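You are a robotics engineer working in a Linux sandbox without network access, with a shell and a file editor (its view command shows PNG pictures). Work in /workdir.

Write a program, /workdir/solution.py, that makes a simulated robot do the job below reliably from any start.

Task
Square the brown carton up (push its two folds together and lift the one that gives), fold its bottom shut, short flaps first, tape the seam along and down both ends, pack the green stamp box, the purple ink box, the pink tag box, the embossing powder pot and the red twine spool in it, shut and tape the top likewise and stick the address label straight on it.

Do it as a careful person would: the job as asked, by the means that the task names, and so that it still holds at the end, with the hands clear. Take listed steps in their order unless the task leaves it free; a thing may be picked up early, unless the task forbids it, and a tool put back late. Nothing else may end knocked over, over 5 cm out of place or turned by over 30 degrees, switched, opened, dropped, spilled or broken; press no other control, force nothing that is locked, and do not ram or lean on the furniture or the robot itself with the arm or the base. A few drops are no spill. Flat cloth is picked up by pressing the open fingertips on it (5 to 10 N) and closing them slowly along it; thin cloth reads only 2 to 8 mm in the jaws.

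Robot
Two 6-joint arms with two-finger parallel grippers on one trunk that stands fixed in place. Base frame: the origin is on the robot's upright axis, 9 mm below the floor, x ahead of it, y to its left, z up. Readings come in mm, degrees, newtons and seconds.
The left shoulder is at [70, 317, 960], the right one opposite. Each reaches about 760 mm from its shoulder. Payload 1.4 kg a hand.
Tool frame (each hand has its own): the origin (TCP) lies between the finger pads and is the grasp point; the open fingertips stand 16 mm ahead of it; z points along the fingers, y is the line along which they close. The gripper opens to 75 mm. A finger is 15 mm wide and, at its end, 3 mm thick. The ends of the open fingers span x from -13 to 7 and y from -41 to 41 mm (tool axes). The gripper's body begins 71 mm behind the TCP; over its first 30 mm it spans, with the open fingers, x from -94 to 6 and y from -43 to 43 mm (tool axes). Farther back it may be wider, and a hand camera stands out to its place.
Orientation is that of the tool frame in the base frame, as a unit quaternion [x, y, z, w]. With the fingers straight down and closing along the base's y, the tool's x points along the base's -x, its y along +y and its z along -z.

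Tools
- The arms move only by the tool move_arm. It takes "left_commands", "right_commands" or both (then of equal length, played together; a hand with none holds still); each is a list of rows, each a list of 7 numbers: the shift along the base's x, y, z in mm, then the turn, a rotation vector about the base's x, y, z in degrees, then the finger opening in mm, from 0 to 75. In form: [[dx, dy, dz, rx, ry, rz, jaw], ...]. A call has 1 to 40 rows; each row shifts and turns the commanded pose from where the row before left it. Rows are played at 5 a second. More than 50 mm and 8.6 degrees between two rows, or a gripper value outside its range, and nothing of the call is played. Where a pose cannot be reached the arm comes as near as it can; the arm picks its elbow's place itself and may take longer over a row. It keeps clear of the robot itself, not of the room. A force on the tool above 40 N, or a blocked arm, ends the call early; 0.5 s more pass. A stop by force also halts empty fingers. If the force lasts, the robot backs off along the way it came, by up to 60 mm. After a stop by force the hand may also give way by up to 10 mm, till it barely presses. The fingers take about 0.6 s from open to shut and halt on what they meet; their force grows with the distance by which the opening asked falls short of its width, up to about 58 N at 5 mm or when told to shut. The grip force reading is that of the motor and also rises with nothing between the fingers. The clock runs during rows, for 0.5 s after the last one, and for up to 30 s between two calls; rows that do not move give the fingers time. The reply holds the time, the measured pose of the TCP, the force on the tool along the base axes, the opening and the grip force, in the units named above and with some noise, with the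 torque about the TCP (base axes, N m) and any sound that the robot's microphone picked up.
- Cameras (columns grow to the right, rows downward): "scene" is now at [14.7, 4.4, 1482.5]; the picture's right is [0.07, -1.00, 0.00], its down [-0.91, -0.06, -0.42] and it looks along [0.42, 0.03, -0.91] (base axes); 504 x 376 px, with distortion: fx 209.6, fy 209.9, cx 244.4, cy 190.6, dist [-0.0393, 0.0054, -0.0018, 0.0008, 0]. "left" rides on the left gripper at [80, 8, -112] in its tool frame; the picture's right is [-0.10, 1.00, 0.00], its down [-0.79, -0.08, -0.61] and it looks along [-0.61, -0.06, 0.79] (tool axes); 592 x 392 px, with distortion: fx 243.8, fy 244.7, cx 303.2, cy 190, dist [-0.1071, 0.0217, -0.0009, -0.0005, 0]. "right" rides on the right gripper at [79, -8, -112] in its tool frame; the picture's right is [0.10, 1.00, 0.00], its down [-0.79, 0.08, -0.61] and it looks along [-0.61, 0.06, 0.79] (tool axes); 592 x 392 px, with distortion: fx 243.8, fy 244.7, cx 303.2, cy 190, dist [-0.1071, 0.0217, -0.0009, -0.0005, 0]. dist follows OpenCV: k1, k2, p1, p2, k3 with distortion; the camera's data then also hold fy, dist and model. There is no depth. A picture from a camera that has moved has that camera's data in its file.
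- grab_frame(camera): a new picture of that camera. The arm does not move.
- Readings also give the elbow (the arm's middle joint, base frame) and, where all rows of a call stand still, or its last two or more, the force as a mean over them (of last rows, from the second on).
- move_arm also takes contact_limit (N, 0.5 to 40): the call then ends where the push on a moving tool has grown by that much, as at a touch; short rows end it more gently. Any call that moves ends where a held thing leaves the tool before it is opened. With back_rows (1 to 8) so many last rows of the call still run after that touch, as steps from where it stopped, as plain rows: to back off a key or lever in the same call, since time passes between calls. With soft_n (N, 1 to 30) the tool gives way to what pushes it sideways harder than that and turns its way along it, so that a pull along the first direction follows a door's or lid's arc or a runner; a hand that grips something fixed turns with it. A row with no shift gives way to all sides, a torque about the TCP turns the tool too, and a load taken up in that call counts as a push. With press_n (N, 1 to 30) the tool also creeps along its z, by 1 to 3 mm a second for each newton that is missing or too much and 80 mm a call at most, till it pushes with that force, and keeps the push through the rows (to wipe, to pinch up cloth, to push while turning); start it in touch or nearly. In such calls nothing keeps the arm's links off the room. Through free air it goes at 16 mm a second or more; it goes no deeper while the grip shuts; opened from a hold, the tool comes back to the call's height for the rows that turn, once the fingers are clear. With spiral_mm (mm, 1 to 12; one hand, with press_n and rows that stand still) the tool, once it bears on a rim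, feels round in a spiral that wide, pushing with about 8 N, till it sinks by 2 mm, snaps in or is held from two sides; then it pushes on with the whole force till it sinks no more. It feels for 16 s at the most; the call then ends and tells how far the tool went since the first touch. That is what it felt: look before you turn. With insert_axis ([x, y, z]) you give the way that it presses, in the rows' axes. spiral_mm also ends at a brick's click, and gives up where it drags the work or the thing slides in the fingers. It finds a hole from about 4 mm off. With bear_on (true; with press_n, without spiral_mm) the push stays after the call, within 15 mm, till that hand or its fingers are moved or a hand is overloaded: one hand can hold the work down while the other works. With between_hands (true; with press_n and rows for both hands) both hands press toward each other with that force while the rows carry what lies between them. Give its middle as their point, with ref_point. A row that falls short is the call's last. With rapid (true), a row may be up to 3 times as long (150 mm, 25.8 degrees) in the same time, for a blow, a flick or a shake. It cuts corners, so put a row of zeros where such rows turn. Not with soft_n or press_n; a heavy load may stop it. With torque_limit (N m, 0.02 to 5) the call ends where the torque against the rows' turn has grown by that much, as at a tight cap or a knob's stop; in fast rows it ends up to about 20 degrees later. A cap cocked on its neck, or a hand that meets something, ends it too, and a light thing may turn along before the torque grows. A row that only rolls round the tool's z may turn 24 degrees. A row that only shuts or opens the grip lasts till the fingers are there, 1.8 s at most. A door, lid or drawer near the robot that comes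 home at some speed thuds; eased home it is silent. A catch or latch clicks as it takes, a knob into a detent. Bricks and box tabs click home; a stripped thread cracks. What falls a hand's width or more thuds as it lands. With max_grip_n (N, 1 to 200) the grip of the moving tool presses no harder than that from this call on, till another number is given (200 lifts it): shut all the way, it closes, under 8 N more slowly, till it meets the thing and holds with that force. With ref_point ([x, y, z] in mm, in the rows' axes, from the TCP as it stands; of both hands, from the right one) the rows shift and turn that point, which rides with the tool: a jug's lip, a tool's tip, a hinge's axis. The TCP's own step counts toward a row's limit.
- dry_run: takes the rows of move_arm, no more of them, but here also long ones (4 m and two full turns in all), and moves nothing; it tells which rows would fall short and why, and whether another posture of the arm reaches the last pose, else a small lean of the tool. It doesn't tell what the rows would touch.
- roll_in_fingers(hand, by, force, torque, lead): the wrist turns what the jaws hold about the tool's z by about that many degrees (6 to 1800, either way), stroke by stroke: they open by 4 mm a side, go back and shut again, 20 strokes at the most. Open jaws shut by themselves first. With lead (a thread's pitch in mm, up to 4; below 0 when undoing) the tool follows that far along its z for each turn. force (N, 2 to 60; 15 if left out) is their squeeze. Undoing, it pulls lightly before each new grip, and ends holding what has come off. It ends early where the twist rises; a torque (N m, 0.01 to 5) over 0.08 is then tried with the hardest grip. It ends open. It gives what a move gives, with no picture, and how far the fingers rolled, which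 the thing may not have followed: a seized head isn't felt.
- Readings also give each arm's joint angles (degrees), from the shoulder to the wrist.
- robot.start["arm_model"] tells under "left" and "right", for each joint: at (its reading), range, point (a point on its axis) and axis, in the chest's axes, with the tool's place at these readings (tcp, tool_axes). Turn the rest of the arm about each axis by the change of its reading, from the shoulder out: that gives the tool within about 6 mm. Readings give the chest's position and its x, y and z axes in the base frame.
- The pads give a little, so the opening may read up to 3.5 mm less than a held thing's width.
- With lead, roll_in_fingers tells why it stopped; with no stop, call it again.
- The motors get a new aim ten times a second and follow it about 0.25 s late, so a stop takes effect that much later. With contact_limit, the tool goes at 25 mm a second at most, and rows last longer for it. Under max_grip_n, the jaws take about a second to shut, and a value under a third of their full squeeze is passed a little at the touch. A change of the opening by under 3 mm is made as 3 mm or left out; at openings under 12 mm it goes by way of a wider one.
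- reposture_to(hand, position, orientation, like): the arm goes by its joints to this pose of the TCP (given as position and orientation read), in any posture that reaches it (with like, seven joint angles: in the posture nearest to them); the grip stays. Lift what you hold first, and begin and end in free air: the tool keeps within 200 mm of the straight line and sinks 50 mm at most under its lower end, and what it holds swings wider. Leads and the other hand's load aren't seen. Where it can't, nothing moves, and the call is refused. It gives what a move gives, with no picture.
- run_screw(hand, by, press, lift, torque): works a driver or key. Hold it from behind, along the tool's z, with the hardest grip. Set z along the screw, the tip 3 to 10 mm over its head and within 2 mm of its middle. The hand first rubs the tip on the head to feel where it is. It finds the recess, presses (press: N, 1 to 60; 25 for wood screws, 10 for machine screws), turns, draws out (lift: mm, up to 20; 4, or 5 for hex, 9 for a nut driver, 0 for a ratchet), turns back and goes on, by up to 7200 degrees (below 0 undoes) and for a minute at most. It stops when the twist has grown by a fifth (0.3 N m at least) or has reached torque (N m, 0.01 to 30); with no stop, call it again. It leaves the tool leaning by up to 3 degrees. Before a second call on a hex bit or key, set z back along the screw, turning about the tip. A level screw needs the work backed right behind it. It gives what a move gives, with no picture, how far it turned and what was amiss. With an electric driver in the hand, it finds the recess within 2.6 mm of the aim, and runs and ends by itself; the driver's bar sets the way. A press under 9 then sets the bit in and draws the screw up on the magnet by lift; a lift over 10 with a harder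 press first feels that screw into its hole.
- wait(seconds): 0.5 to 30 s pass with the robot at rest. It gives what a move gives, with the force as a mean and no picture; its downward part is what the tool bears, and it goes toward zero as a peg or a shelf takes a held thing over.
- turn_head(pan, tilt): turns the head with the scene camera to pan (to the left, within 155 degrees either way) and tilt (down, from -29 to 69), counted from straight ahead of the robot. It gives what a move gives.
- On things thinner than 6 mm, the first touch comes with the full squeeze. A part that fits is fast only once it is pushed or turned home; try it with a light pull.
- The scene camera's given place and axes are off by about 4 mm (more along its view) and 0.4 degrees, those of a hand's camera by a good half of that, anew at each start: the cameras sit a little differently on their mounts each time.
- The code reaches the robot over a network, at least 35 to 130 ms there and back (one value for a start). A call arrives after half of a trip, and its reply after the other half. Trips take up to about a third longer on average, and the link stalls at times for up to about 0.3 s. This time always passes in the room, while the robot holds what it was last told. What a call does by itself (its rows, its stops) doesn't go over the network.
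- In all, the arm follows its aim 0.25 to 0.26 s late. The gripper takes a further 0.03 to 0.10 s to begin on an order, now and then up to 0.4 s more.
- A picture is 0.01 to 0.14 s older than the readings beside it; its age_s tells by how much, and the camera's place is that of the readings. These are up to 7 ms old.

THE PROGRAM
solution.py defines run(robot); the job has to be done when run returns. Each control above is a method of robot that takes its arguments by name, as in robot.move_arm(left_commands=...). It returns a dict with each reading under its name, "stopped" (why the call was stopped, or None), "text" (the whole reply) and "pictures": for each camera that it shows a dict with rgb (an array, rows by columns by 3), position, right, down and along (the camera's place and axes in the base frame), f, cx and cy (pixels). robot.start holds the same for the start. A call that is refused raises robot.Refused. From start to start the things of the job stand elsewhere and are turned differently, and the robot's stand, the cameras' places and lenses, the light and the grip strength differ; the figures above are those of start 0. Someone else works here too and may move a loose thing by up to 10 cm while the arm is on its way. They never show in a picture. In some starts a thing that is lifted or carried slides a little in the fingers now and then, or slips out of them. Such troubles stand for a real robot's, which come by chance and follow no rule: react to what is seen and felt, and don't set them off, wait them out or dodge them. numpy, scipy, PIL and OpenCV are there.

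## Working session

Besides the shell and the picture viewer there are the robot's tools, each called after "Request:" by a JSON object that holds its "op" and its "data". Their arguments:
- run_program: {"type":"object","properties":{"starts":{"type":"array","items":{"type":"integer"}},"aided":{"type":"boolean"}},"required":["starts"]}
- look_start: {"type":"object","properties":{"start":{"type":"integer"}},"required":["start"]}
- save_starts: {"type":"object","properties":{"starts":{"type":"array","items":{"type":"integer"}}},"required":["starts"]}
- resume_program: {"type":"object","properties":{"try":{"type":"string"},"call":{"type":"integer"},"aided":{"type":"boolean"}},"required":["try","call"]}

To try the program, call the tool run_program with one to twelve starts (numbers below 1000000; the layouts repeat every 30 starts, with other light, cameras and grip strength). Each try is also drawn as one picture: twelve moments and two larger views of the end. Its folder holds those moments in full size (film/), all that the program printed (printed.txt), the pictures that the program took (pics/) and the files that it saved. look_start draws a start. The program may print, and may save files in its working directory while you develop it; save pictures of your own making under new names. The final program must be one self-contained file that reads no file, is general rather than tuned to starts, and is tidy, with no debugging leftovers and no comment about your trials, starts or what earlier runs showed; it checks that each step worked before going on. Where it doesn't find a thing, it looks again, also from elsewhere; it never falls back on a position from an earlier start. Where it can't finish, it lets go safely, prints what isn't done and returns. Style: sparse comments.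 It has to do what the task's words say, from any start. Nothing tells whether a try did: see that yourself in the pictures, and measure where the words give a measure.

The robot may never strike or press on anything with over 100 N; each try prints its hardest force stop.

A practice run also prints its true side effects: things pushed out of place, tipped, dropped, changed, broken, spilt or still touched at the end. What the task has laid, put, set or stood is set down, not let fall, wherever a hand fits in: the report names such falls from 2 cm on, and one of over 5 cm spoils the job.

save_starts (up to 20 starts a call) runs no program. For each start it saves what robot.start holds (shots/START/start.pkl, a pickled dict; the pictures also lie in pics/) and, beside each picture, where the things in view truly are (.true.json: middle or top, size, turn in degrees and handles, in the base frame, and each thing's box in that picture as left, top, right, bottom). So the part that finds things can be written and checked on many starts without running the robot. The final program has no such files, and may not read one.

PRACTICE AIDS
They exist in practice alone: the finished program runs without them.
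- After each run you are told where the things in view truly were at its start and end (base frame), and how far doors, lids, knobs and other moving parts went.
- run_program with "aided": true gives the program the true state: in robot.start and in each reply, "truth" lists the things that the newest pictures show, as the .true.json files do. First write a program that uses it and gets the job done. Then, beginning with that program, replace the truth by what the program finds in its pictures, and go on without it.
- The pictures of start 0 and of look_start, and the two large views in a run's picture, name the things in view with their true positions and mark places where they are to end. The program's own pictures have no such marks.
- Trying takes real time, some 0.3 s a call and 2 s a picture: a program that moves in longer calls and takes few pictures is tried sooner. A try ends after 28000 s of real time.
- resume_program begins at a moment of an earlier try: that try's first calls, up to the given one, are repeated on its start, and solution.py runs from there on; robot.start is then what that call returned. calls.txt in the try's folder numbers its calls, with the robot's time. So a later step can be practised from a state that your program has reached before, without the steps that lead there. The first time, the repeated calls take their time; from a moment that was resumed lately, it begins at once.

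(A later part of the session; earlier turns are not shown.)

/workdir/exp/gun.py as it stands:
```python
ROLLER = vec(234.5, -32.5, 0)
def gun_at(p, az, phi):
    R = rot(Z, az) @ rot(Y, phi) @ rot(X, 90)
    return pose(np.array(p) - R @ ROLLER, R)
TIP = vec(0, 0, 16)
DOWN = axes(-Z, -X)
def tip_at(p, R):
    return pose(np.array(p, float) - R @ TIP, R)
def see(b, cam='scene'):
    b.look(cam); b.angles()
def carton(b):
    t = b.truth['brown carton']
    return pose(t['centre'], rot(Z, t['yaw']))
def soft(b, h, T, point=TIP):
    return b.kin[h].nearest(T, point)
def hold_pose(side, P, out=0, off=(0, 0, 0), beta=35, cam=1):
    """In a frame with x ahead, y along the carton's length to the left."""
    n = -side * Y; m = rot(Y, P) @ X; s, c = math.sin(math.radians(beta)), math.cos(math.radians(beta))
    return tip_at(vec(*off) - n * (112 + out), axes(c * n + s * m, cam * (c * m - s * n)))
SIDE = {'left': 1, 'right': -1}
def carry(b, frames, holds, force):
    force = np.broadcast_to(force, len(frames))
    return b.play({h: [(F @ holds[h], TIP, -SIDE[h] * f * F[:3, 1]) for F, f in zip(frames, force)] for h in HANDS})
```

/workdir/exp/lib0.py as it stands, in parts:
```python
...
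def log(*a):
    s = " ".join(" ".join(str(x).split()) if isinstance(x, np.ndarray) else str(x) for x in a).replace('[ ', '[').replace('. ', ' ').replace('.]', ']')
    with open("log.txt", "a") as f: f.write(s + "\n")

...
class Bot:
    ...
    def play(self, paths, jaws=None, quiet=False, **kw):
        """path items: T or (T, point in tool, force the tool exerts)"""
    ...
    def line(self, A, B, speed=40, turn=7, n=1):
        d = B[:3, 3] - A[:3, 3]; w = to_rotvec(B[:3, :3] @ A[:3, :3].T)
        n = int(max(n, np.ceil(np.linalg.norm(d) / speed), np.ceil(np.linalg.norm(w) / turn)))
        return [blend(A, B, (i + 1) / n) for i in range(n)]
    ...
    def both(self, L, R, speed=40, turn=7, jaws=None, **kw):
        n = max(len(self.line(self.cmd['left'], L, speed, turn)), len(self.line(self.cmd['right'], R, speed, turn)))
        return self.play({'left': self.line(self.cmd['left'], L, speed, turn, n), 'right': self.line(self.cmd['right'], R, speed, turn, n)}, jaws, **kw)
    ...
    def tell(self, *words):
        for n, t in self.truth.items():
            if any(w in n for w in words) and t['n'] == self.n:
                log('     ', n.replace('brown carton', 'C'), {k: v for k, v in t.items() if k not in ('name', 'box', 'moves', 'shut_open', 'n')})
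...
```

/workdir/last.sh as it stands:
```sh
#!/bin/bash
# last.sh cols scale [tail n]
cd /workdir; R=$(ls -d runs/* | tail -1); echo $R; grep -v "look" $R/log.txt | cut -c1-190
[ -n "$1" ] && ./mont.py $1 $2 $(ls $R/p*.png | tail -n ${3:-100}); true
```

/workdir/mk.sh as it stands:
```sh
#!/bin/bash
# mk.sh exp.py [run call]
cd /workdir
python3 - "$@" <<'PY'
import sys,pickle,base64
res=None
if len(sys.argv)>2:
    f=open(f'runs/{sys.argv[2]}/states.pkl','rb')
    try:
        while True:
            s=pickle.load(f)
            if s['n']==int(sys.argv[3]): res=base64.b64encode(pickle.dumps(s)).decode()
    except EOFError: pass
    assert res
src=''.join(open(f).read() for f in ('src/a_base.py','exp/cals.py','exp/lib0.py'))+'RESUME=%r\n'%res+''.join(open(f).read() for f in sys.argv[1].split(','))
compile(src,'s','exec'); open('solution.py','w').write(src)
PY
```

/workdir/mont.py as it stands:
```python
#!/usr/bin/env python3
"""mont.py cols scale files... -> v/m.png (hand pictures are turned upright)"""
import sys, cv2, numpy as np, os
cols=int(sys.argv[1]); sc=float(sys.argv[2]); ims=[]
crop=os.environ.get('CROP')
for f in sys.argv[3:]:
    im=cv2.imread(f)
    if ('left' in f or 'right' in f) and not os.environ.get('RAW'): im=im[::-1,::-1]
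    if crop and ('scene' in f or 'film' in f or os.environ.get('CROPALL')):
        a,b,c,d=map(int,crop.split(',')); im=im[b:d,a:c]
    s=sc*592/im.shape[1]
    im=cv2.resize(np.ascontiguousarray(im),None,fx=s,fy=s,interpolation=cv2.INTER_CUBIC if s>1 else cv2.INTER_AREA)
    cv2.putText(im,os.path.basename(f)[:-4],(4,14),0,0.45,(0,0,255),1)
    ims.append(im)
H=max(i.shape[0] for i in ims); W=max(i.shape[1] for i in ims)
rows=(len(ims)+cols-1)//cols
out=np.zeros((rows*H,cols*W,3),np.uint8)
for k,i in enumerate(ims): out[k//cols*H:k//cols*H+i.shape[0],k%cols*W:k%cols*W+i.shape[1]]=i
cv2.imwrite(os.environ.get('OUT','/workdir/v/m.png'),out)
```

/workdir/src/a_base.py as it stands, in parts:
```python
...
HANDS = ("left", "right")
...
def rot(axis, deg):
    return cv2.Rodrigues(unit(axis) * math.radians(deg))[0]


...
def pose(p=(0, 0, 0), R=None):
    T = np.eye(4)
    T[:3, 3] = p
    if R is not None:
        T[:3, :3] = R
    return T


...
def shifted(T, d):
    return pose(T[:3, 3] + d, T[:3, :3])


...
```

```bash
cd /workdir && ./last.sh 4 0.8 4
```

```text
runs/021_start9
100 t119 l [436 138 823] err [-1.7 -3.3 2.5] [-0.4 -0.3 -0.9] F [1 8 -3] push [0.6 -7.7 -0.4] w 75.0 
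100 t119 r [442 -109 823] err [0.1 1.7 2.7] [0.2 -0.5 0.5] F [0 -7 1] push [-0.1 7.7 -0.1] w 75.0 
       BB=0 BT=0 BW=90 FB=0 FT=1 LB=0 LT=0 LW=90 RB=0 RT=0 RW=90 ([446.0, 22.0, 742.0], -88.0, 0)
102 t120 l [437 137 835] err [-3.1 -4.6 0.6] [-0.3 -0.3 -1.3] F [-1 6 -2] push [-0.5 -6.5 -0.1] w 75.0 
102 t120 r [440 -110 835] err [-0.3 -0.1 0.9] [0.1 -0.5 0.1] F [0 -6 -3] push [0.6 8.8 -0.8] w 75.0 
       BB=0 BT=0 BW=90 FB=0 FT=1 LB=0 LT=0 LW=89 RB=0 RT=0 RW=89 ([436.0, 20.0, 754.0], -89.0, 6)
[452.0, 20.0, 907.0] [-0.99, -0.02, 0.1]
104 t122 l [436 137 848] err [-4.6 -4.8 0.7] [-0.6 0 -1.3] F [0 5 -3] push [0.3 -7.1 -0.3] w 75.0 
104 t122 r [439 -111 845] err [-1.6 -0.3 -1.7] [-0.2 -0.1 -0.2] F [-1 -5 -6] push [0 8.6 -0.4] w 75.0 
       BB=0 BT=0 BW=91 FB=0 FT=1 LB=0 LT=0 LW=88 RB=0 RT=0 RW=88 ([435.0, 23.0, 742.0], -87.0, 0)
[435.0, 18.0, 896.0] [-1.0, -0.05, 0.0]
106 t123 l [438 136 858] err [-3.4 -5.2 0.5] [-0.7 0.4 -1.1] F [-6 7 1] push [-0.4 -6.2 0.5] w 75.0 
106 t123 r [440 -111 855] err [-1.5 -0.3 -3 ] [-0.2 -0.1 -0 ] F [0 -6 -3] push [-0.8 7.4 0.2] w 75.0 
       BB=0 BT=0 BW=92 FB=0 FT=1 LB=0 LT=0 LW=87 RB=0 RT=0 RW=87 ([435.0, 23.0, 742.0], -87.0, 0)
[435.0, 18.0, 896.0] [-1.0, -0.05, 0.0]
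108 t124 l [439 136 868] err [-3.2 -5.3 0.1] [-0.6 0.2 -1.3] F [-1 5 -1] push [-0.7 -5.8 0.8] w 75.0 
108 t124 r [441 -111 865] err [-0.7 -0.4 -3.1] [-0.3 0.1 -0.2] F [2 -7 -4] push [-1.1 6.9 0.8] w 75.0 
       BB=0 BT=0 BW=92 FT=1 LB=0 LT=0 LW=87 RB=0 RT=0 RW=87 ([434.0, 24.0, 742.0], -88.0, 0)
[435.0, 18.0, 896.0] [-1.0, -0.04, 0.0]
```

```bash
cd /workdir && cat > exp/e16.py <<'EOF'
def run(robot):
    b = Bot(robot, 9)
    A = pose((446.5, 15.5, 816.5), rot(Z, 1))
    holds = {h: hold_pose(SIDE[h], 32, 0, (0, 0, 0), 30) for h in HANDS}
    last = A
    for d in ((0, 0, 50), (30, -60, 50), (30, 0, 90), (30, -30, 45)):
        carry(b, b.line(last, shifted(A, d), 12), holds, 8); see(b); last = shifted(A, d)
    for a in (4, 8, 10, 11, 12, 13, 14, 16, 20):
        r = b.play({h: [(last @ pose(R=rot(Y, a)) @ holds[h], TIP, -SIDE[h] * 8 * Y)] for h in HANDS}, quiet=True); log(a); see(b)
        if b.truth['brown carton']['centre'][2] < 750: break
    log(r['text'][:200])
EOF
./mk.sh exp/gun.py,exp/e16.py 021_start9 101 && python3 fake.py 9
```

```text
(no output)
```

Request:
{"op": "resume_program", "data": {"try": "021_start9", "call": 101, "aided": true}}

```text
start 9: the program ran to its end; ended at 134 s after 26 calls; force stops 0; side effects: carton right is still touched; carton back is still touched; carton left is still touched; picture: runs/022_start9/film.png
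truly, at the start (base frame, mm): brown carton middle [471.0, 29.0, 742.0], turned -91.0 degrees; green stamp box middle [448.0, 426.0, 762.0], turned -21.0 degrees; brown carton inside top [426.0, 30.0, 819.0], turned -91.0 degrees; purple ink box middle [417.0, 344.0, 760.0], turned -21.0 degrees; pink tag box middle [385.0, 259.0, 758.0], turned -21.0 degrees; embossing powder pot middle [510.0, 358.0, 766.0], turned -21.0 degrees; red twine spool middle [476.0, 269.0, 767.0], turned -21.0 degrees; address label middle [432.0, -468.0, 816.0], turned -102.0 degrees; red tape gun middle [393.0, -287.0, 770.0], turned -11.0 degrees; label feeder middle [458.0, -474.0, 778.0], turned -102.0 degrees; brown carton right bottom flap middle [382.0, -150.0, 745.0], turned to -0.0 degrees (shut 90.0, open 0.0); brown carton back bottom flap middle [379.0, -119.0, 752.0], turned to 0.0 degrees (shut 90.0, open 0.0); order goods board middle [449.0, 327.0, 746.0], turned -21.0 degrees; brown carton back wall middle [468.0, -121.0, 752.0], turned to 178.0 degrees (shut 90.0, open 0.0); brown carton back top flap middle [556.0, -123.0, 752.0], turned to 0.0 degrees (shut 90.0, open 0.0)
truly, at the end (base frame, mm): brown carton middle [460.0, 4.0, 792.0], turned -77.0 degrees; green stamp box middle [438.0, 444.0, 762.0], turned -17.0 degrees; purple ink box middle [412.0, 360.0, 760.0], turned -17.0 degrees; pink tag box middle [386.0, 274.0, 758.0], turned -17.0 degrees; red twine spool middle [476.0, 289.0, 767.0], turned -17.0 degrees; address label middle [432.0, -468.0, 816.0], turned -102.0 degrees; brown carton right wall middle [485.0, -99.0, 917.0], turned to 52.1 degrees (shut 90.0, open 0.0); brown carton left wall middle [442.0, 85.0, 819.0], turned to 52.1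 degrees (shut 90.0, open 0.0); brown carton right bottom flap middle [402.0, -117.0, 918.0], turned to 1.5 degrees (shut 90.0, open 0.0); brown carton left top flap middle [525.0, 104.0, 818.0], turned to 0.0 degrees (shut 90.0, open 0.0); brown carton right top flap middle [568.0, -81.0, 915.0], turned to -0.0 degrees (shut 90.0, open 0.0); brown carton back wall middle [468.0, -19.0, 943.0], turned to 127.9 degrees (shut 90.0, open 0.0); brown carton left bottom flap middle [360.0, 66.0, 820.0], turned to 0.0 degrees (shut 90.0, open 0.0); brown carton back bottom flap middle [381.0, -38.0, 944.0], turned to 0.2 degrees (shut 90.0, open 0.0); brown carton front top flap middle [547.0, 24.0, 791.0], turned to 0.9 degrees (shut 90.0, open 0.0); brown carton back top flap middle [554.0, 1.0, 942.0], turned to 0.3 degrees (shut 90.0, open 0.0)
truly, parts that move: brown carton right bottom flap turns from 90 (shut) to 0 (open) degrees: -0 at the start, -0 to 1.6 on the way, 1.5 at the end; brown carton back bottom flap turns from 90 (shut) to 0 (open) degrees: 0 at the start, 0 to 0.2 on the way, 0.2 at the end; brown carton back wall turns from 90 (shut) to 0 (open) degrees: 178 at the start, 89.5 to 178 on the way, 127.9 at the end; brown carton back top flap turns from 90 (shut) to 0 (open) degrees: 0 at the start, 0 to 0.3 on the way, 0.3 at the end; brown carton left wall turns from 90 (shut) to 0 (open) degrees: 79.3 at the start, 52.1 to 90.5 on the way, 52.1 at the end; brown carton right wall turns from 90 (shut) to 0 (open) degrees: 79.3 at the start, 52.1 to 90.5 on the way, 52.1 at the end; brown carton left top flap turns from 90 (shut) to 0 (open) degrees: -0 at the start, -0 to -0 on the way, 0 at the end; brown carton left bottom flap turns from 90 (shut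) to 0 (open) degrees: 0 at the start, 0 to 0 on the way, 0 at the end
```

```bash
cd /workdir && ./last.sh
```

```text
runs/022_start9
102 t121 l [434 138 869] err [-3.5 -3.3 -2.1] [-0.4 0.4 -0.9] F [2 7 -3] push [-0.1 -6.9 0.2] w 75.0 
102 t121 r [440 -109 870] err [-1.8 1.4 -1.1] [0.2 0.4 0.5] F [2 -7 -4] push [0.2 7.8 0 ] w 75.0 
       BB=0 BT=0 BW=89 FB=0 FT=1 LB=0 LT=0 LW=90 RB=0 RT=0 RW=90 ([442.0, 21.0, 787.0], -88.0, 1)
104 t123 l [462 77 872] err [-5.4 -4.5 0.8] [-0.3 0.6 -1.5] F [-3 8 -0] push [1.8 -8.2 -0.3] w 75.0 
104 t123 r [469 -170 871] err [-2.5 0.2 0.5] [0 0.4 -0 ] F [-3 -4 -4] push [1.6 9.8 -0.6] w 75.0 
       BB=0 BT=0 BW=90 FT=1 LB=0 LT=0 LW=90 RB=0 RT=0 RW=90 ([471.0, -39.0, 789.0], -88.0, 1)
106 t125 l [465 136 907] err [-2.7 -5.5 -3.9] [-0.2 0.7 -1.1] F [4 5 -4] push [-2.4 -4.6 1.8] w 75.0 
106 t125 r [470 -111 907] err [-2.4 -0.1 -4.1] [0.2 0.8 0.4] F [0 -8 -2] push [0.9 8.6 -0.4] w 75.0 
       BB=0 BT=0 BW=89 FB=0 FT=1 LB=0 LT=0 LW=90 RB=0 RT=0 RW=90 ([470.0, 19.0, 824.0], -89.0, 1)
108 t126 l [463 107 866] err [-4.2 -4.1 0.2] [-0.4 0.7 -1.6] F [-0 8 3] push [1.3 -7.4 0.2] w 75.0 
108 t126 r [471 -139 866] err [-0.5 1.1 0.3] [0.2 0.5 0.2] F [0 -6 1] push [0.1 7.8 0.3] w 75.0 
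       BB=0 BT=0 BW=90 FB=0 FT=1 LB=0 LT=0 LW=89 RB=0 RT=0 RW=89 ([472.0, -8.0, 784.0], -88.0, 1)
4
       BB=0 BT=0 BW=90 FB=0 FT=1 LB=0 LT=0 LW=89 RB=0 RT=0 RW=89 ([463.0, -8.0, 779.0], -88.0, 6)
8
       BB=0 BT=0 BW=112 FT=0 LB=0 LT=0 LW=67 RB=1 RT=0 RW=67 ([457.0, -3.0, 772.0], -80.0, 16)
10
       BB=0 BT=0 BW=115 FB=0 FT=0 LB=0 LT=0 LW=65 RB=1 RT=0 RW=65 ([457.0, -2.0, 775.0], -79.0, 18)
11
       BB=0 BT=0 BW=118 FB=0 FT=0 LB=0 LT=0 LW=61 RB=1 RT=0 RW=61 ([458.0, -1.0, 780.0], -78.0, 21)
12
       BB=0 BT=0 BW=123 FB=0 FT=0 LB=0 LT=0 LW=56 RB=1 RT=0 RW=56 ([459.0, 0.0, 788.0], -78.0, 26)
13
       BB=0 BT=0 BW=124 FB=0 FT=0 LB=0 LT=0 LW=55 RB=1 RT=0 RW=55 ([459.0, 2.0, 789.0], -77.0, 26)
14
       BB=0 BT=0 BW=125 FB=0 FT=0 LB=0 LT=0 LW=54 RB=1 RT=0 RW=54 ([459.0, 3.0, 790.0], -77.0, 27)
16
       BB=0 BT=0 BW=126 FT=0 LB=0 LT=0 LW=53 RB=1 RT=0 RW=53 ([459.0, 4.0, 790.0], -77.0, 27)
20
       BB=0 BT=0 BW=127 FT=0 LB=0 LT=0 LW=52 RB=1 RT=0 RW=52 ([460.0, 4.0, 792.0], -77.0, 28)
time_s: 134.1
left_position: [461.1, 92.7, 877.2]
left_orientation: [0.683, 0.454, -0.168, 0.547]
left_ft_force: [-1.8, 0.4, -2.5]
left_wrist_torque: [0.09, -0.09, 0.07]
left_width: 75.0
left_grasp_fo
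```

```bash
cd /workdir
cat > exp/e17.py <<'EOF'
def run(robot):
    b = Bot(robot, 9)
    A = pose((446.5, 15.5, 816.5), rot(Z, 1))
    off = (-20, 0, 0)
    def at(F, P, out, up=0): return [soft(b, h, shifted(F @ hold_pose(SIDE[h], P, out, off, 30), up * Z)) for h in HANDS]
    b.both(*at(A, 50, 40, 40), jaws={'left': 0, 'right': 0}, quiet=True); b.both(*at(A, 33, 20), speed=20, quiet=True)
    holds = {h: hold_pose(SIDE[h], 33, 0, off, 30) for h in HANDS}
    b.both(*at(A, 33, 0), speed=5, quiet=True)
    carry(b, [A] * 4, holds, (2, 4, 6, 7)); see(b)
    def F(a): return pose((446.5, 15.5, 739 + 125 * math.sin(math.radians(a)) + 78 * math.cos(math.radians(a))), rot(Y, a))
    def roll(As, f=7): b.play({h: [(at(F(a), 33, 0)[i], TIP, -SIDE[h] * f * Y) for a in As] for i, h in enumerate(HANDS)})
    for a in (20, 45, 70, 90):
        roll(np.linspace(a - 20, a, 7)); see(b)
        t = b.truth['brown carton back wall']; log(t['centre'], t['axis'])
        if abs(t['axis'][2]) < .1: return
    B = shifted(F(90), -8 * Z)
    b.play({h: [(at(B, 33, 0)[i], TIP, -SIDE[h] * f * Y) for f in (7, 7, 7, 4, 2, 0)] for i, h in enumerate(HANDS)})
    b.both(*at(B, 25, 40), speed=10); see(b); see(b, 'right'); b.tell('wall')
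EOF
./mk.sh exp/gun.py,exp/e17.py 020_start9 96 && python3 fake.py 9
```

```text
(no output)
```

Request:
{"op": "resume_program", "data": {"try": "020_start9", "call": 96, "aided": true}}

```text
start 9: the program ran to its end; ended at 122 s after 7 calls; force stops 0; side effects: carton right is still touched; carton left is still touched; picture: runs/023_start9/film.png
truly, at the start (base frame, mm): brown carton middle [471.0, 29.0, 742.0], turned -91.0 degrees; green stamp box middle [448.0, 426.0, 762.0], turned -21.0 degrees; brown carton inside top [426.0, 30.0, 819.0], turned -91.0 degrees; purple ink box middle [417.0, 344.0, 760.0], turned -21.0 degrees; pink tag box middle [385.0, 259.0, 758.0], turned -21.0 degrees; embossing powder pot middle [510.0, 358.0, 766.0], turned -21.0 degrees; red twine spool middle [476.0, 269.0, 767.0], turned -21.0 degrees; address label middle [432.0, -468.0, 816.0], turned -102.0 degrees; red tape gun middle [393.0, -287.0, 770.0], turned -11.0 degrees; label feeder middle [458.0, -474.0, 778.0], turned -102.0 degrees; brown carton right bottom flap middle [382.0, -150.0, 745.0], turned to -0.0 degrees (shut 90.0, open 0.0); brown carton back bottom flap middle [379.0, -119.0, 752.0], turned to 0.0 degrees (shut 90.0, open 0.0); order goods board middle [449.0, 327.0, 746.0], turned -21.0 degrees; brown carton back wall middle [468.0, -121.0, 752.0], turned to 178.0 degrees (shut 90.0, open 0.0); brown carton back top flap middle [556.0, -123.0, 752.0], turned to 0.0 degrees (shut 90.0, open 0.0)
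truly, at the end (base frame, mm): brown carton middle [436.0, 43.0, 778.0], turned -89.0 degrees; brown carton inside top [391.0, 68.0, 850.0], turned -89.0 degrees; purple ink box middle [412.0, 360.0, 760.0], turned -17.0 degrees; pink tag box middle [386.0, 274.0, 758.0], turned -17.0 degrees; address label middle [432.0, -468.0, 816.0], turned -102.0 degrees; brown carton right wall middle [439.0, -76.0, 888.0], turned to 55.4 degrees (shut 90.0, open 0.0); brown carton left wall middle [434.0, 125.0, 817.0], turned to 55.4 degrees (shut 90.0, open 0.0); brown carton right bottom flap middle [354.0, -78.0, 888.0], turned to 0.4 degrees (shut 90.0, open 0.0); brown carton left bottom flap middle [349.0, 123.0, 817.0], turned to 0.0 degrees (shut 90.0, open 0.0); brown carton right top flap middle [524.0, -73.0, 888.0], turned to -0.0 degrees (shut 90.0, open 0.0); brown carton back wall middle [437.0, 7.0, 927.0], turned to 124.6 degrees (shut 90.0, open 0.0); brown carton left top flap middle [519.0, 128.0, 817.0], turned to -0.0 degrees (shut 90.0, open 0.0); brown carton back bottom flap middle [348.0, 4.0, 927.0], turned to 0.2 degrees (shut 90.0, open 0.0); brown carton front bottom flap middle [347.0, 41.0, 779.0], turned to 1.0 degrees (shut 90.0, open 0.0); brown carton back top flap middle [526.0, 9.0, 927.0], turned to 0.2 degrees (shut 90.0, open 0.0); brown carton front top flap middle [525.0, 46.0, 779.0], turned to 0.9 degrees (shut 90.0, open 0.0)
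truly, parts that move: brown carton right bottom flap turns from 90 (shut) to 0 (open) degrees: -0 at the start, -0 to 0.4 on the way, 0.4 at the end; brown carton back bottom flap turns from 90 (shut) to 0 (open) degrees: 0 at the start, 0 to 0.2 on the way, 0.2 at the end; brown carton back wall turns from 90 (shut) to 0 (open) degrees: 178 at the start, 100.6 to 178 on the way, 124.6 at the end; brown carton back top flap turns from 90 (shut) to 0 (open) degrees: 0 at the start, 0 to 0.2 on the way, 0.2 at the end; brown carton left wall turns from 90 (shut) to 0 (open) degrees: 79.3 at the start, 55.4 to 79.4 on the way, 55.4 at the end; brown carton right wall turns from 90 (shut) to 0 (open) degrees: 79.3 at the start, 55.4 to 79.4 on the way, 55.4 at the end; brown carton left top flap turns from 90 (shut) to 0 (open) degrees: -0 at the start, -0 to -0 on the way, -0 at the end; brown carton left bottom flap turns from 90 (shut) to 0 (open) degrees: 0 at the start, 0 to 0 on the way, 0 at the end
```

```bash
cd /workdir && ./last.sh 4 0.8 4
```

```text
runs/023_start9
100 t119 l [416 138 823] err [-1.4 -3.1 2.2] [-0.2 -0.1 -0.7] F [-0 5 -1] push [-0.6 -5.8 0.4] w 0.0 
100 t119 r [421 -110 821] err [-0.7 0.7 0.3] [0.1 0.1 0.3] F [0 -7 0] push [0.2 7 0 ] w 0.0 
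       BB=0 BT=0 BW=100 FB=0 FT=1 LB=0 LT=0 LW=79 RB=0 RT=0 RW=79 ([447.0, 36.0, 742.0], -89.0, 0)
102 t121 l [413 122 875] err [-9.6 -19.7 7.1] [-2.9 -0.8 -4.7] F [-2 1 -1] push [-2.2 1.3 1.4] w 0.0 
102 t121 r [414 -97 872] err [-8.7 13 3.9] [2 -0.4 3.6] F [1 -0 -4] push [-0.2 2.6 -0.2] w 0.0 
       BB=0 BT=0 BW=124 FB=1 FT=0 LB=0 LT=0 LW=55 RB=0 RT=0 RW=55 ([436.0, 43.0, 778.0], -89.0, 20)
[437.0, 7.0, 927.0] [-1.0, -0.03, 0.0]
```

View /workdir/v/m.png

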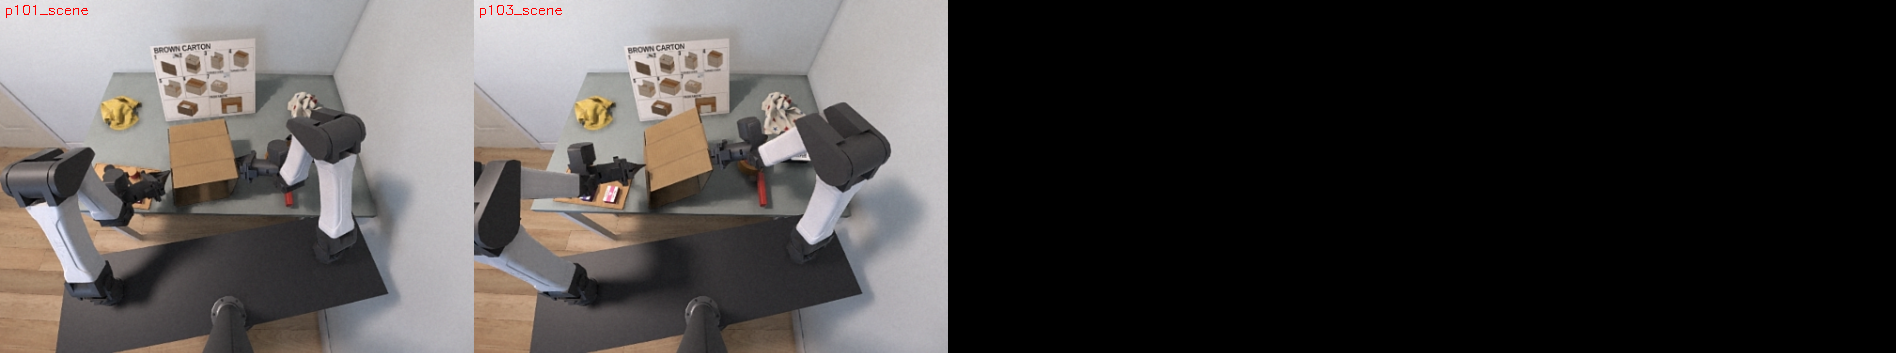

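```bash
cd /workdir
python3 - <<'EOF'
import json
for n in (0,11):
    T={t['name']:t for c in ('scene','left','right') for t in json.load(open(f'shots/{n}/pics/000_{c}.true.json'))['things']}
    for k in ('brown carton','red tape gun','order goods board','label feeder'): print(n,k,{a:T[k].get(a) for a in ('centre','yaw','size','handles')} if k in T else None)
EOF
cat exp/e6.py; ./mont.py 2 1.3 shots/0/pics/000_scene.png shots/11/pics/000_scene.png
```

```text
0 brown carton None
0 red tape gun {'centre': [529.0, -58.0, 778.0], 'yaw': 1.0, 'size': [307.0, 125.0, 58.0], 'handles': [[436.0, -77.0, 778.0]]}
0 order goods board {'centre': [484.0, 523.0, 754.0], 'yaw': -91.0, 'size': [170.0, 280.0, 10.0], 'handles': None}
0 label feeder {'centre': [566.0, -252.0, 787.0], 'yaw': -82.0, 'size': [120.0, 118.0, 75.0], 'handles': None}
11 brown carton {'centre': [447.0, 50.0, 735.0], 'yaw': -77.0, 'size': [210.0, 101.0, 4.0], 'handles': None}
11 red tape gun {'centre': [493.0, -261.0, 762.0], 'yaw': -8.0, 'size': [307.0, 125.0, 58.0], 'handles': [[398.0, -266.0, 762.0]]}
11 order goods board {'centre': [424.0, 354.0, 738.0], 'yaw': -23.0, 'size': [170.0, 280.0, 10.0], 'handles': None}
11 label feeder {'centre': [586.0, -450.0, 771.0], 'yaw': -71.0, 'size': [120.0, 118.0, 75.0], 'handles': None}
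def run(robot):
    b = Bot(robot, 9)
    zt = 741 - 3
    b.both(tip_at((460, -20, 850), rot(Y, -15) @ DOWN), pose((330, -330, 950), DOWN))
    b.go('left', tip_at((460, -20, 752), rot(Y, -15) @ DOWN), speed=15); see(b)
    b.go('left', tip_at((460, -20, 751), rot(Y, -15) @ DOWN), push=(TIP, -6 * Z)); see(b, 'left')
    b.go('left', tip_at((510, -5, 751), rot(Y, -15) @ DOWN), speed=8, push=(TIP, -6 * Z)); see(b, 'left')
    b.go('left', tip_at((510, -5, 800), rot(Y, -15) @ DOWN), tip_at((480, 150, 850), rot(Y, -15) @ DOWN)); see(b, 'left'); see(b)
    C = carton(b); C[2, 3] = zt
    def L(u, z, lean): return tip_at(apply(C, (u, 0, z)), rot(X, -lean) @ rot(Y, -10) @ DOWN)
    def R(u, z, lean): return tip_at(apply(C, (u, 0, z)), rot(X, lean) @ rot(Y, -10) @ DOWN)
    b.both(L(-122, 60, 20), R(275, 90, 30), jaws={'left': 0, 'right': 0})
    b.both(L(-122, 0, 20), R(275, 0, 30), speed=12); see(b, 'left'); see(b, 'right')
    b.both(L(-100, 0, 20), R(245, 0, 30), speed=5); see(b, 'left'); see(b, 'right')
    b.mem['C'] = C
    for a0, a1 in [(0, 15), (15, 40), (40, 65), (65, 90)]:
        A = np.linspace(a0, a1, 7)[1:]
        b.play({'left': [L(-100, 0, 20 + a / 6) for a in A], 'right': [R(105 + 140 * math.cos(math.radians(a)) + a / 15, 138 * math.sin(math.radians(a)), 30 + a / 10) for a in A]})
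        see(b, 'left'); see(b, 'right')
    see(b)
    b.both(L(-125, 10, 35), R(150, 140, 39), speed=8); see(b)
    b.wait(3); see(b)
```

View /workdir/v/m.png

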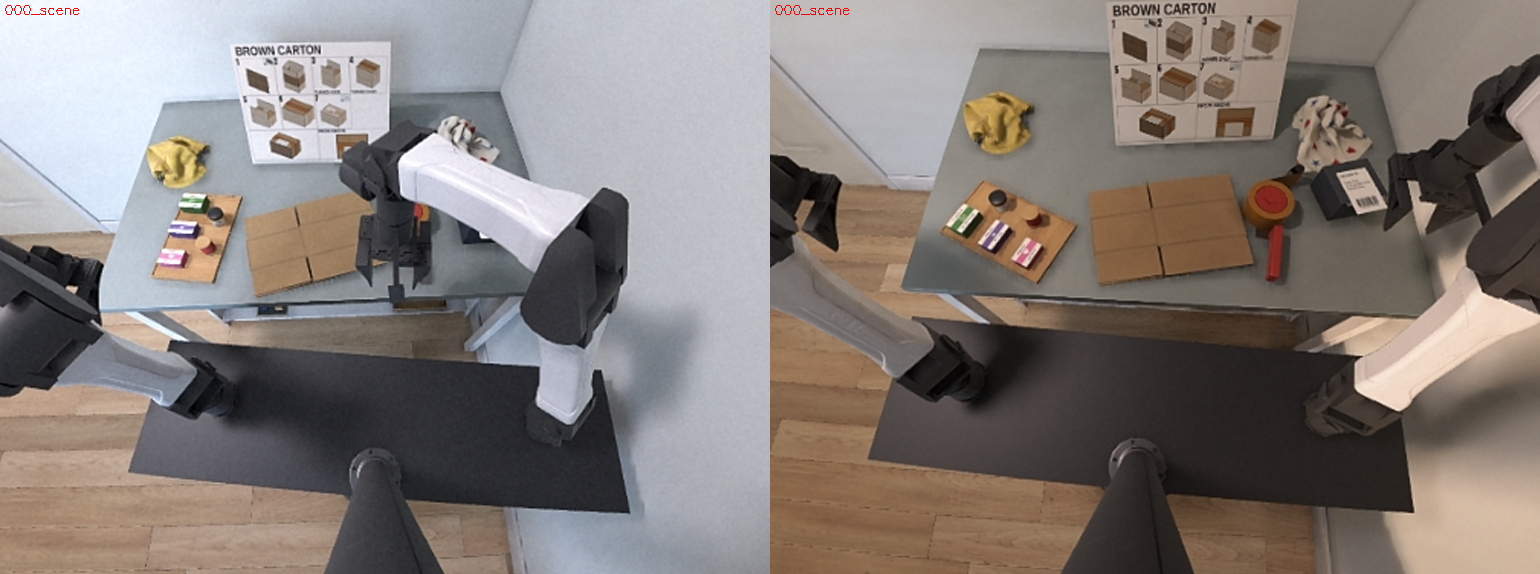

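```bash
cd /workdir && ls && cat src/a_base.py
```

```text
__pycache__
exp
fake.py
last.sh
mk.sh
mont.py
pics
runs
shots
solution.py
src
start0
v
import math

import cv2
import numpy as np
from scipy.optimize import least_squares
from scipy.spatial.transform import Rotation

HANDS = ("left", "right")
X, Y, Z = np.eye(3)


def vec(*v):
    return np.array(v, float)


def unit(v):
    return np.asarray(v, float) / np.linalg.norm(v)


def rot(axis, deg):
    return cv2.Rodrigues(unit(axis) * math.radians(deg))[0]


def from_rotvec(deg):
    return cv2.Rodrigues(np.radians(np.asarray(deg, float)))[0]


def to_rotvec(R):
    return np.degrees(Rotation.from_matrix(R).as_rotvec())


def wrap(deg, period=360.0):
    return (deg + period / 2) % period - period / 2


def pose(p=(0, 0, 0), R=None):
    T = np.eye(4)
    T[:3, 3] = p
    if R is not None:
        T[:3, :3] = R
    return T


def inv(T):
    return pose(-T[:3, :3].T @ T[:3, 3], T[:3, :3].T)


def apply(T, p):
    return np.asarray(p, float) @ T[:3, :3].T + T[:3, 3]


def shifted(T, d):
    return pose(T[:3, 3] + d, T[:3, :3])


def axes(z, x):
    """Tool axes with the fingers along z and the camera's side toward x."""
    z = unit(z)
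    y = unit(np.cross(z, x))
    return np.column_stack([np.cross(y, z), y, z])


def blend(A, B, s):
    turn = to_rotvec(B[:3, :3] @ A[:3, :3].T)
    return pose(A[:3, 3] + s * (B[:3, 3] - A[:3, 3]), from_rotvec(s * turn) @ A[:3, :3])


def dot(a, b):
    return (a * b).sum(-1)


class Kinematics:
    """A base yaw, three parallel pitch joints, then a wrist yaw and a roll whose axes meet."""

    USED = [0, 1, 3, 4, 5, 6]
    LEVEL = vec(0, 0, 90, 0, 90, 0)

    def __init__(self, start, hand):
        m = start["arm_model"][hand]
        chest = pose(start["chest position"], np.array(start["chest axes"]).T)
        self.at = np.array(m["at"])[self.USED]
        self.low, self.high = np.array(m["range"])[self.USED].T
        self.points = apply(chest, np.array(m["point"])[self.USED])
        self.dirs = np.array([unit(chest[:3, :3] @ m["axis"][i]) for i in self.USED])
        R = Rotation.from_matrix(chest[:3, :3] @ np.array(m["tool_axes"]).T).as_matrix()
        self.tool = pose(apply(chest, m["tcp"]), R)
        T, p, d = self.chain(self.LEVEL)
        self.base = vec(p[0, 0], p[0, 1], p[1, 2])
        self.shoulder, self.upper, self.fore = p[1, 0] - p[0, 0], p[2, 2] - p[1, 2], p[3] - p[2]
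        self.wrist = p[4, 0] - p[3, 0]
        self.centre = apply(inv(T), p[3] + self.wrist * X)
        self.signs = np.sign([d[0, 2], d[4, 2], d[5, 0]])

    def chain(self, q):
        """Tool pose, and a point and the direction of each joint's axis."""
        T = np.eye(4)
        points, dirs = [], []
        for p, d, a in zip(self.points, self.dirs, np.asarray(q) - self.at):
            points.append(T[:3, :3] @ p + T[:3, 3])
            dirs.append(T[:3, :3] @ d)
            R = cv2.Rodrigues(d * math.radians(a))[0]
            T = T @ pose(p - R @ p, R)
        return T @ self.tool, np.array(points), np.array(dirs)

    def fk(self, q):
        return self.chain(q)[0]

    def jacobian(self, q):
        """Millimetres and degrees of the tool for each degree of a joint."""
        T, points, dirs = self.chain(q)
        return T, np.vstack([np.radians(np.cross(dirs, T[:3, 3] - points)).T, dirs.T])

    def solve(self, T):
        """Joint angles for one or many poses, and the degrees left to the nearest limit."""
        x, z = T[..., :3, 0], T[..., :3, 2]
        W = T[..., :3, 3] + T[..., :3, :3] @ self.centre - self.base
        yaw = np.arctan2(W[..., 1], W[..., 0])
        out = np.stack([np.cos(yaw), np.sin(yaw), 0 * yaw], -1)
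        pitch = np.arctan2(-z[..., 2], dot(z, out))
        aside = np.arcsin(np.clip(dot(z, np.cross(Z, out)), -1, 1))
        under = -np.sin(pitch)[..., None] * out - np.cos(pitch)[..., None] * Z
        roll = np.arctan2(dot(np.cross(under, x), z), dot(under, x))
        r = dot(W, out) - self.shoulder - self.wrist * np.cos(pitch)
        h = W[..., 2] + self.wrist * np.sin(pitch)
        a, b, span = self.upper, np.linalg.norm(self.fore), np.hypot(r, h)
        bend = np.arccos(np.clip((span ** 2 - a * a - b * b) / (2 * a * b), -1, 1))
        shoulder = np.arctan2(r, h) - np.arctan2(b * np.sin(bend), a + b * np.cos(bend))
        elbow = bend + math.atan2(self.fore[2], self.fore[0])
        q = np.degrees(np.stack([self.signs[0] * yaw, shoulder, elbow, pitch - shoulder - elbow + np.pi / 2,
                                 np.pi / 2 + self.signs[1] * aside, self.signs[2] * roll], -1))
        return q, np.minimum(np.minimum(q - self.low, self.high - q).min(-1), (a + b - span) / 1.5)

    def nearest(self, goal, point, margin=6):
        """The reachable pose most like the goal that has a point of the tool in the same place."""
        q, left = self.solve(goal)
        if left >= margin:
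            return goal
        low, high = self.low + margin, self.high - margin
        low[2] = 35

        def miss(q):
            T = self.fk(q)
            return np.r_[apply(T, point) - apply(goal, point), 0.1 * to_rotvec(T[:3, :3] @ goal[:3, :3].T)]

        return self.fk(least_squares(miss, np.clip(q, low + 0.1, high - 0.1), bounds=(low, high), xtol=1e-5).x)
```

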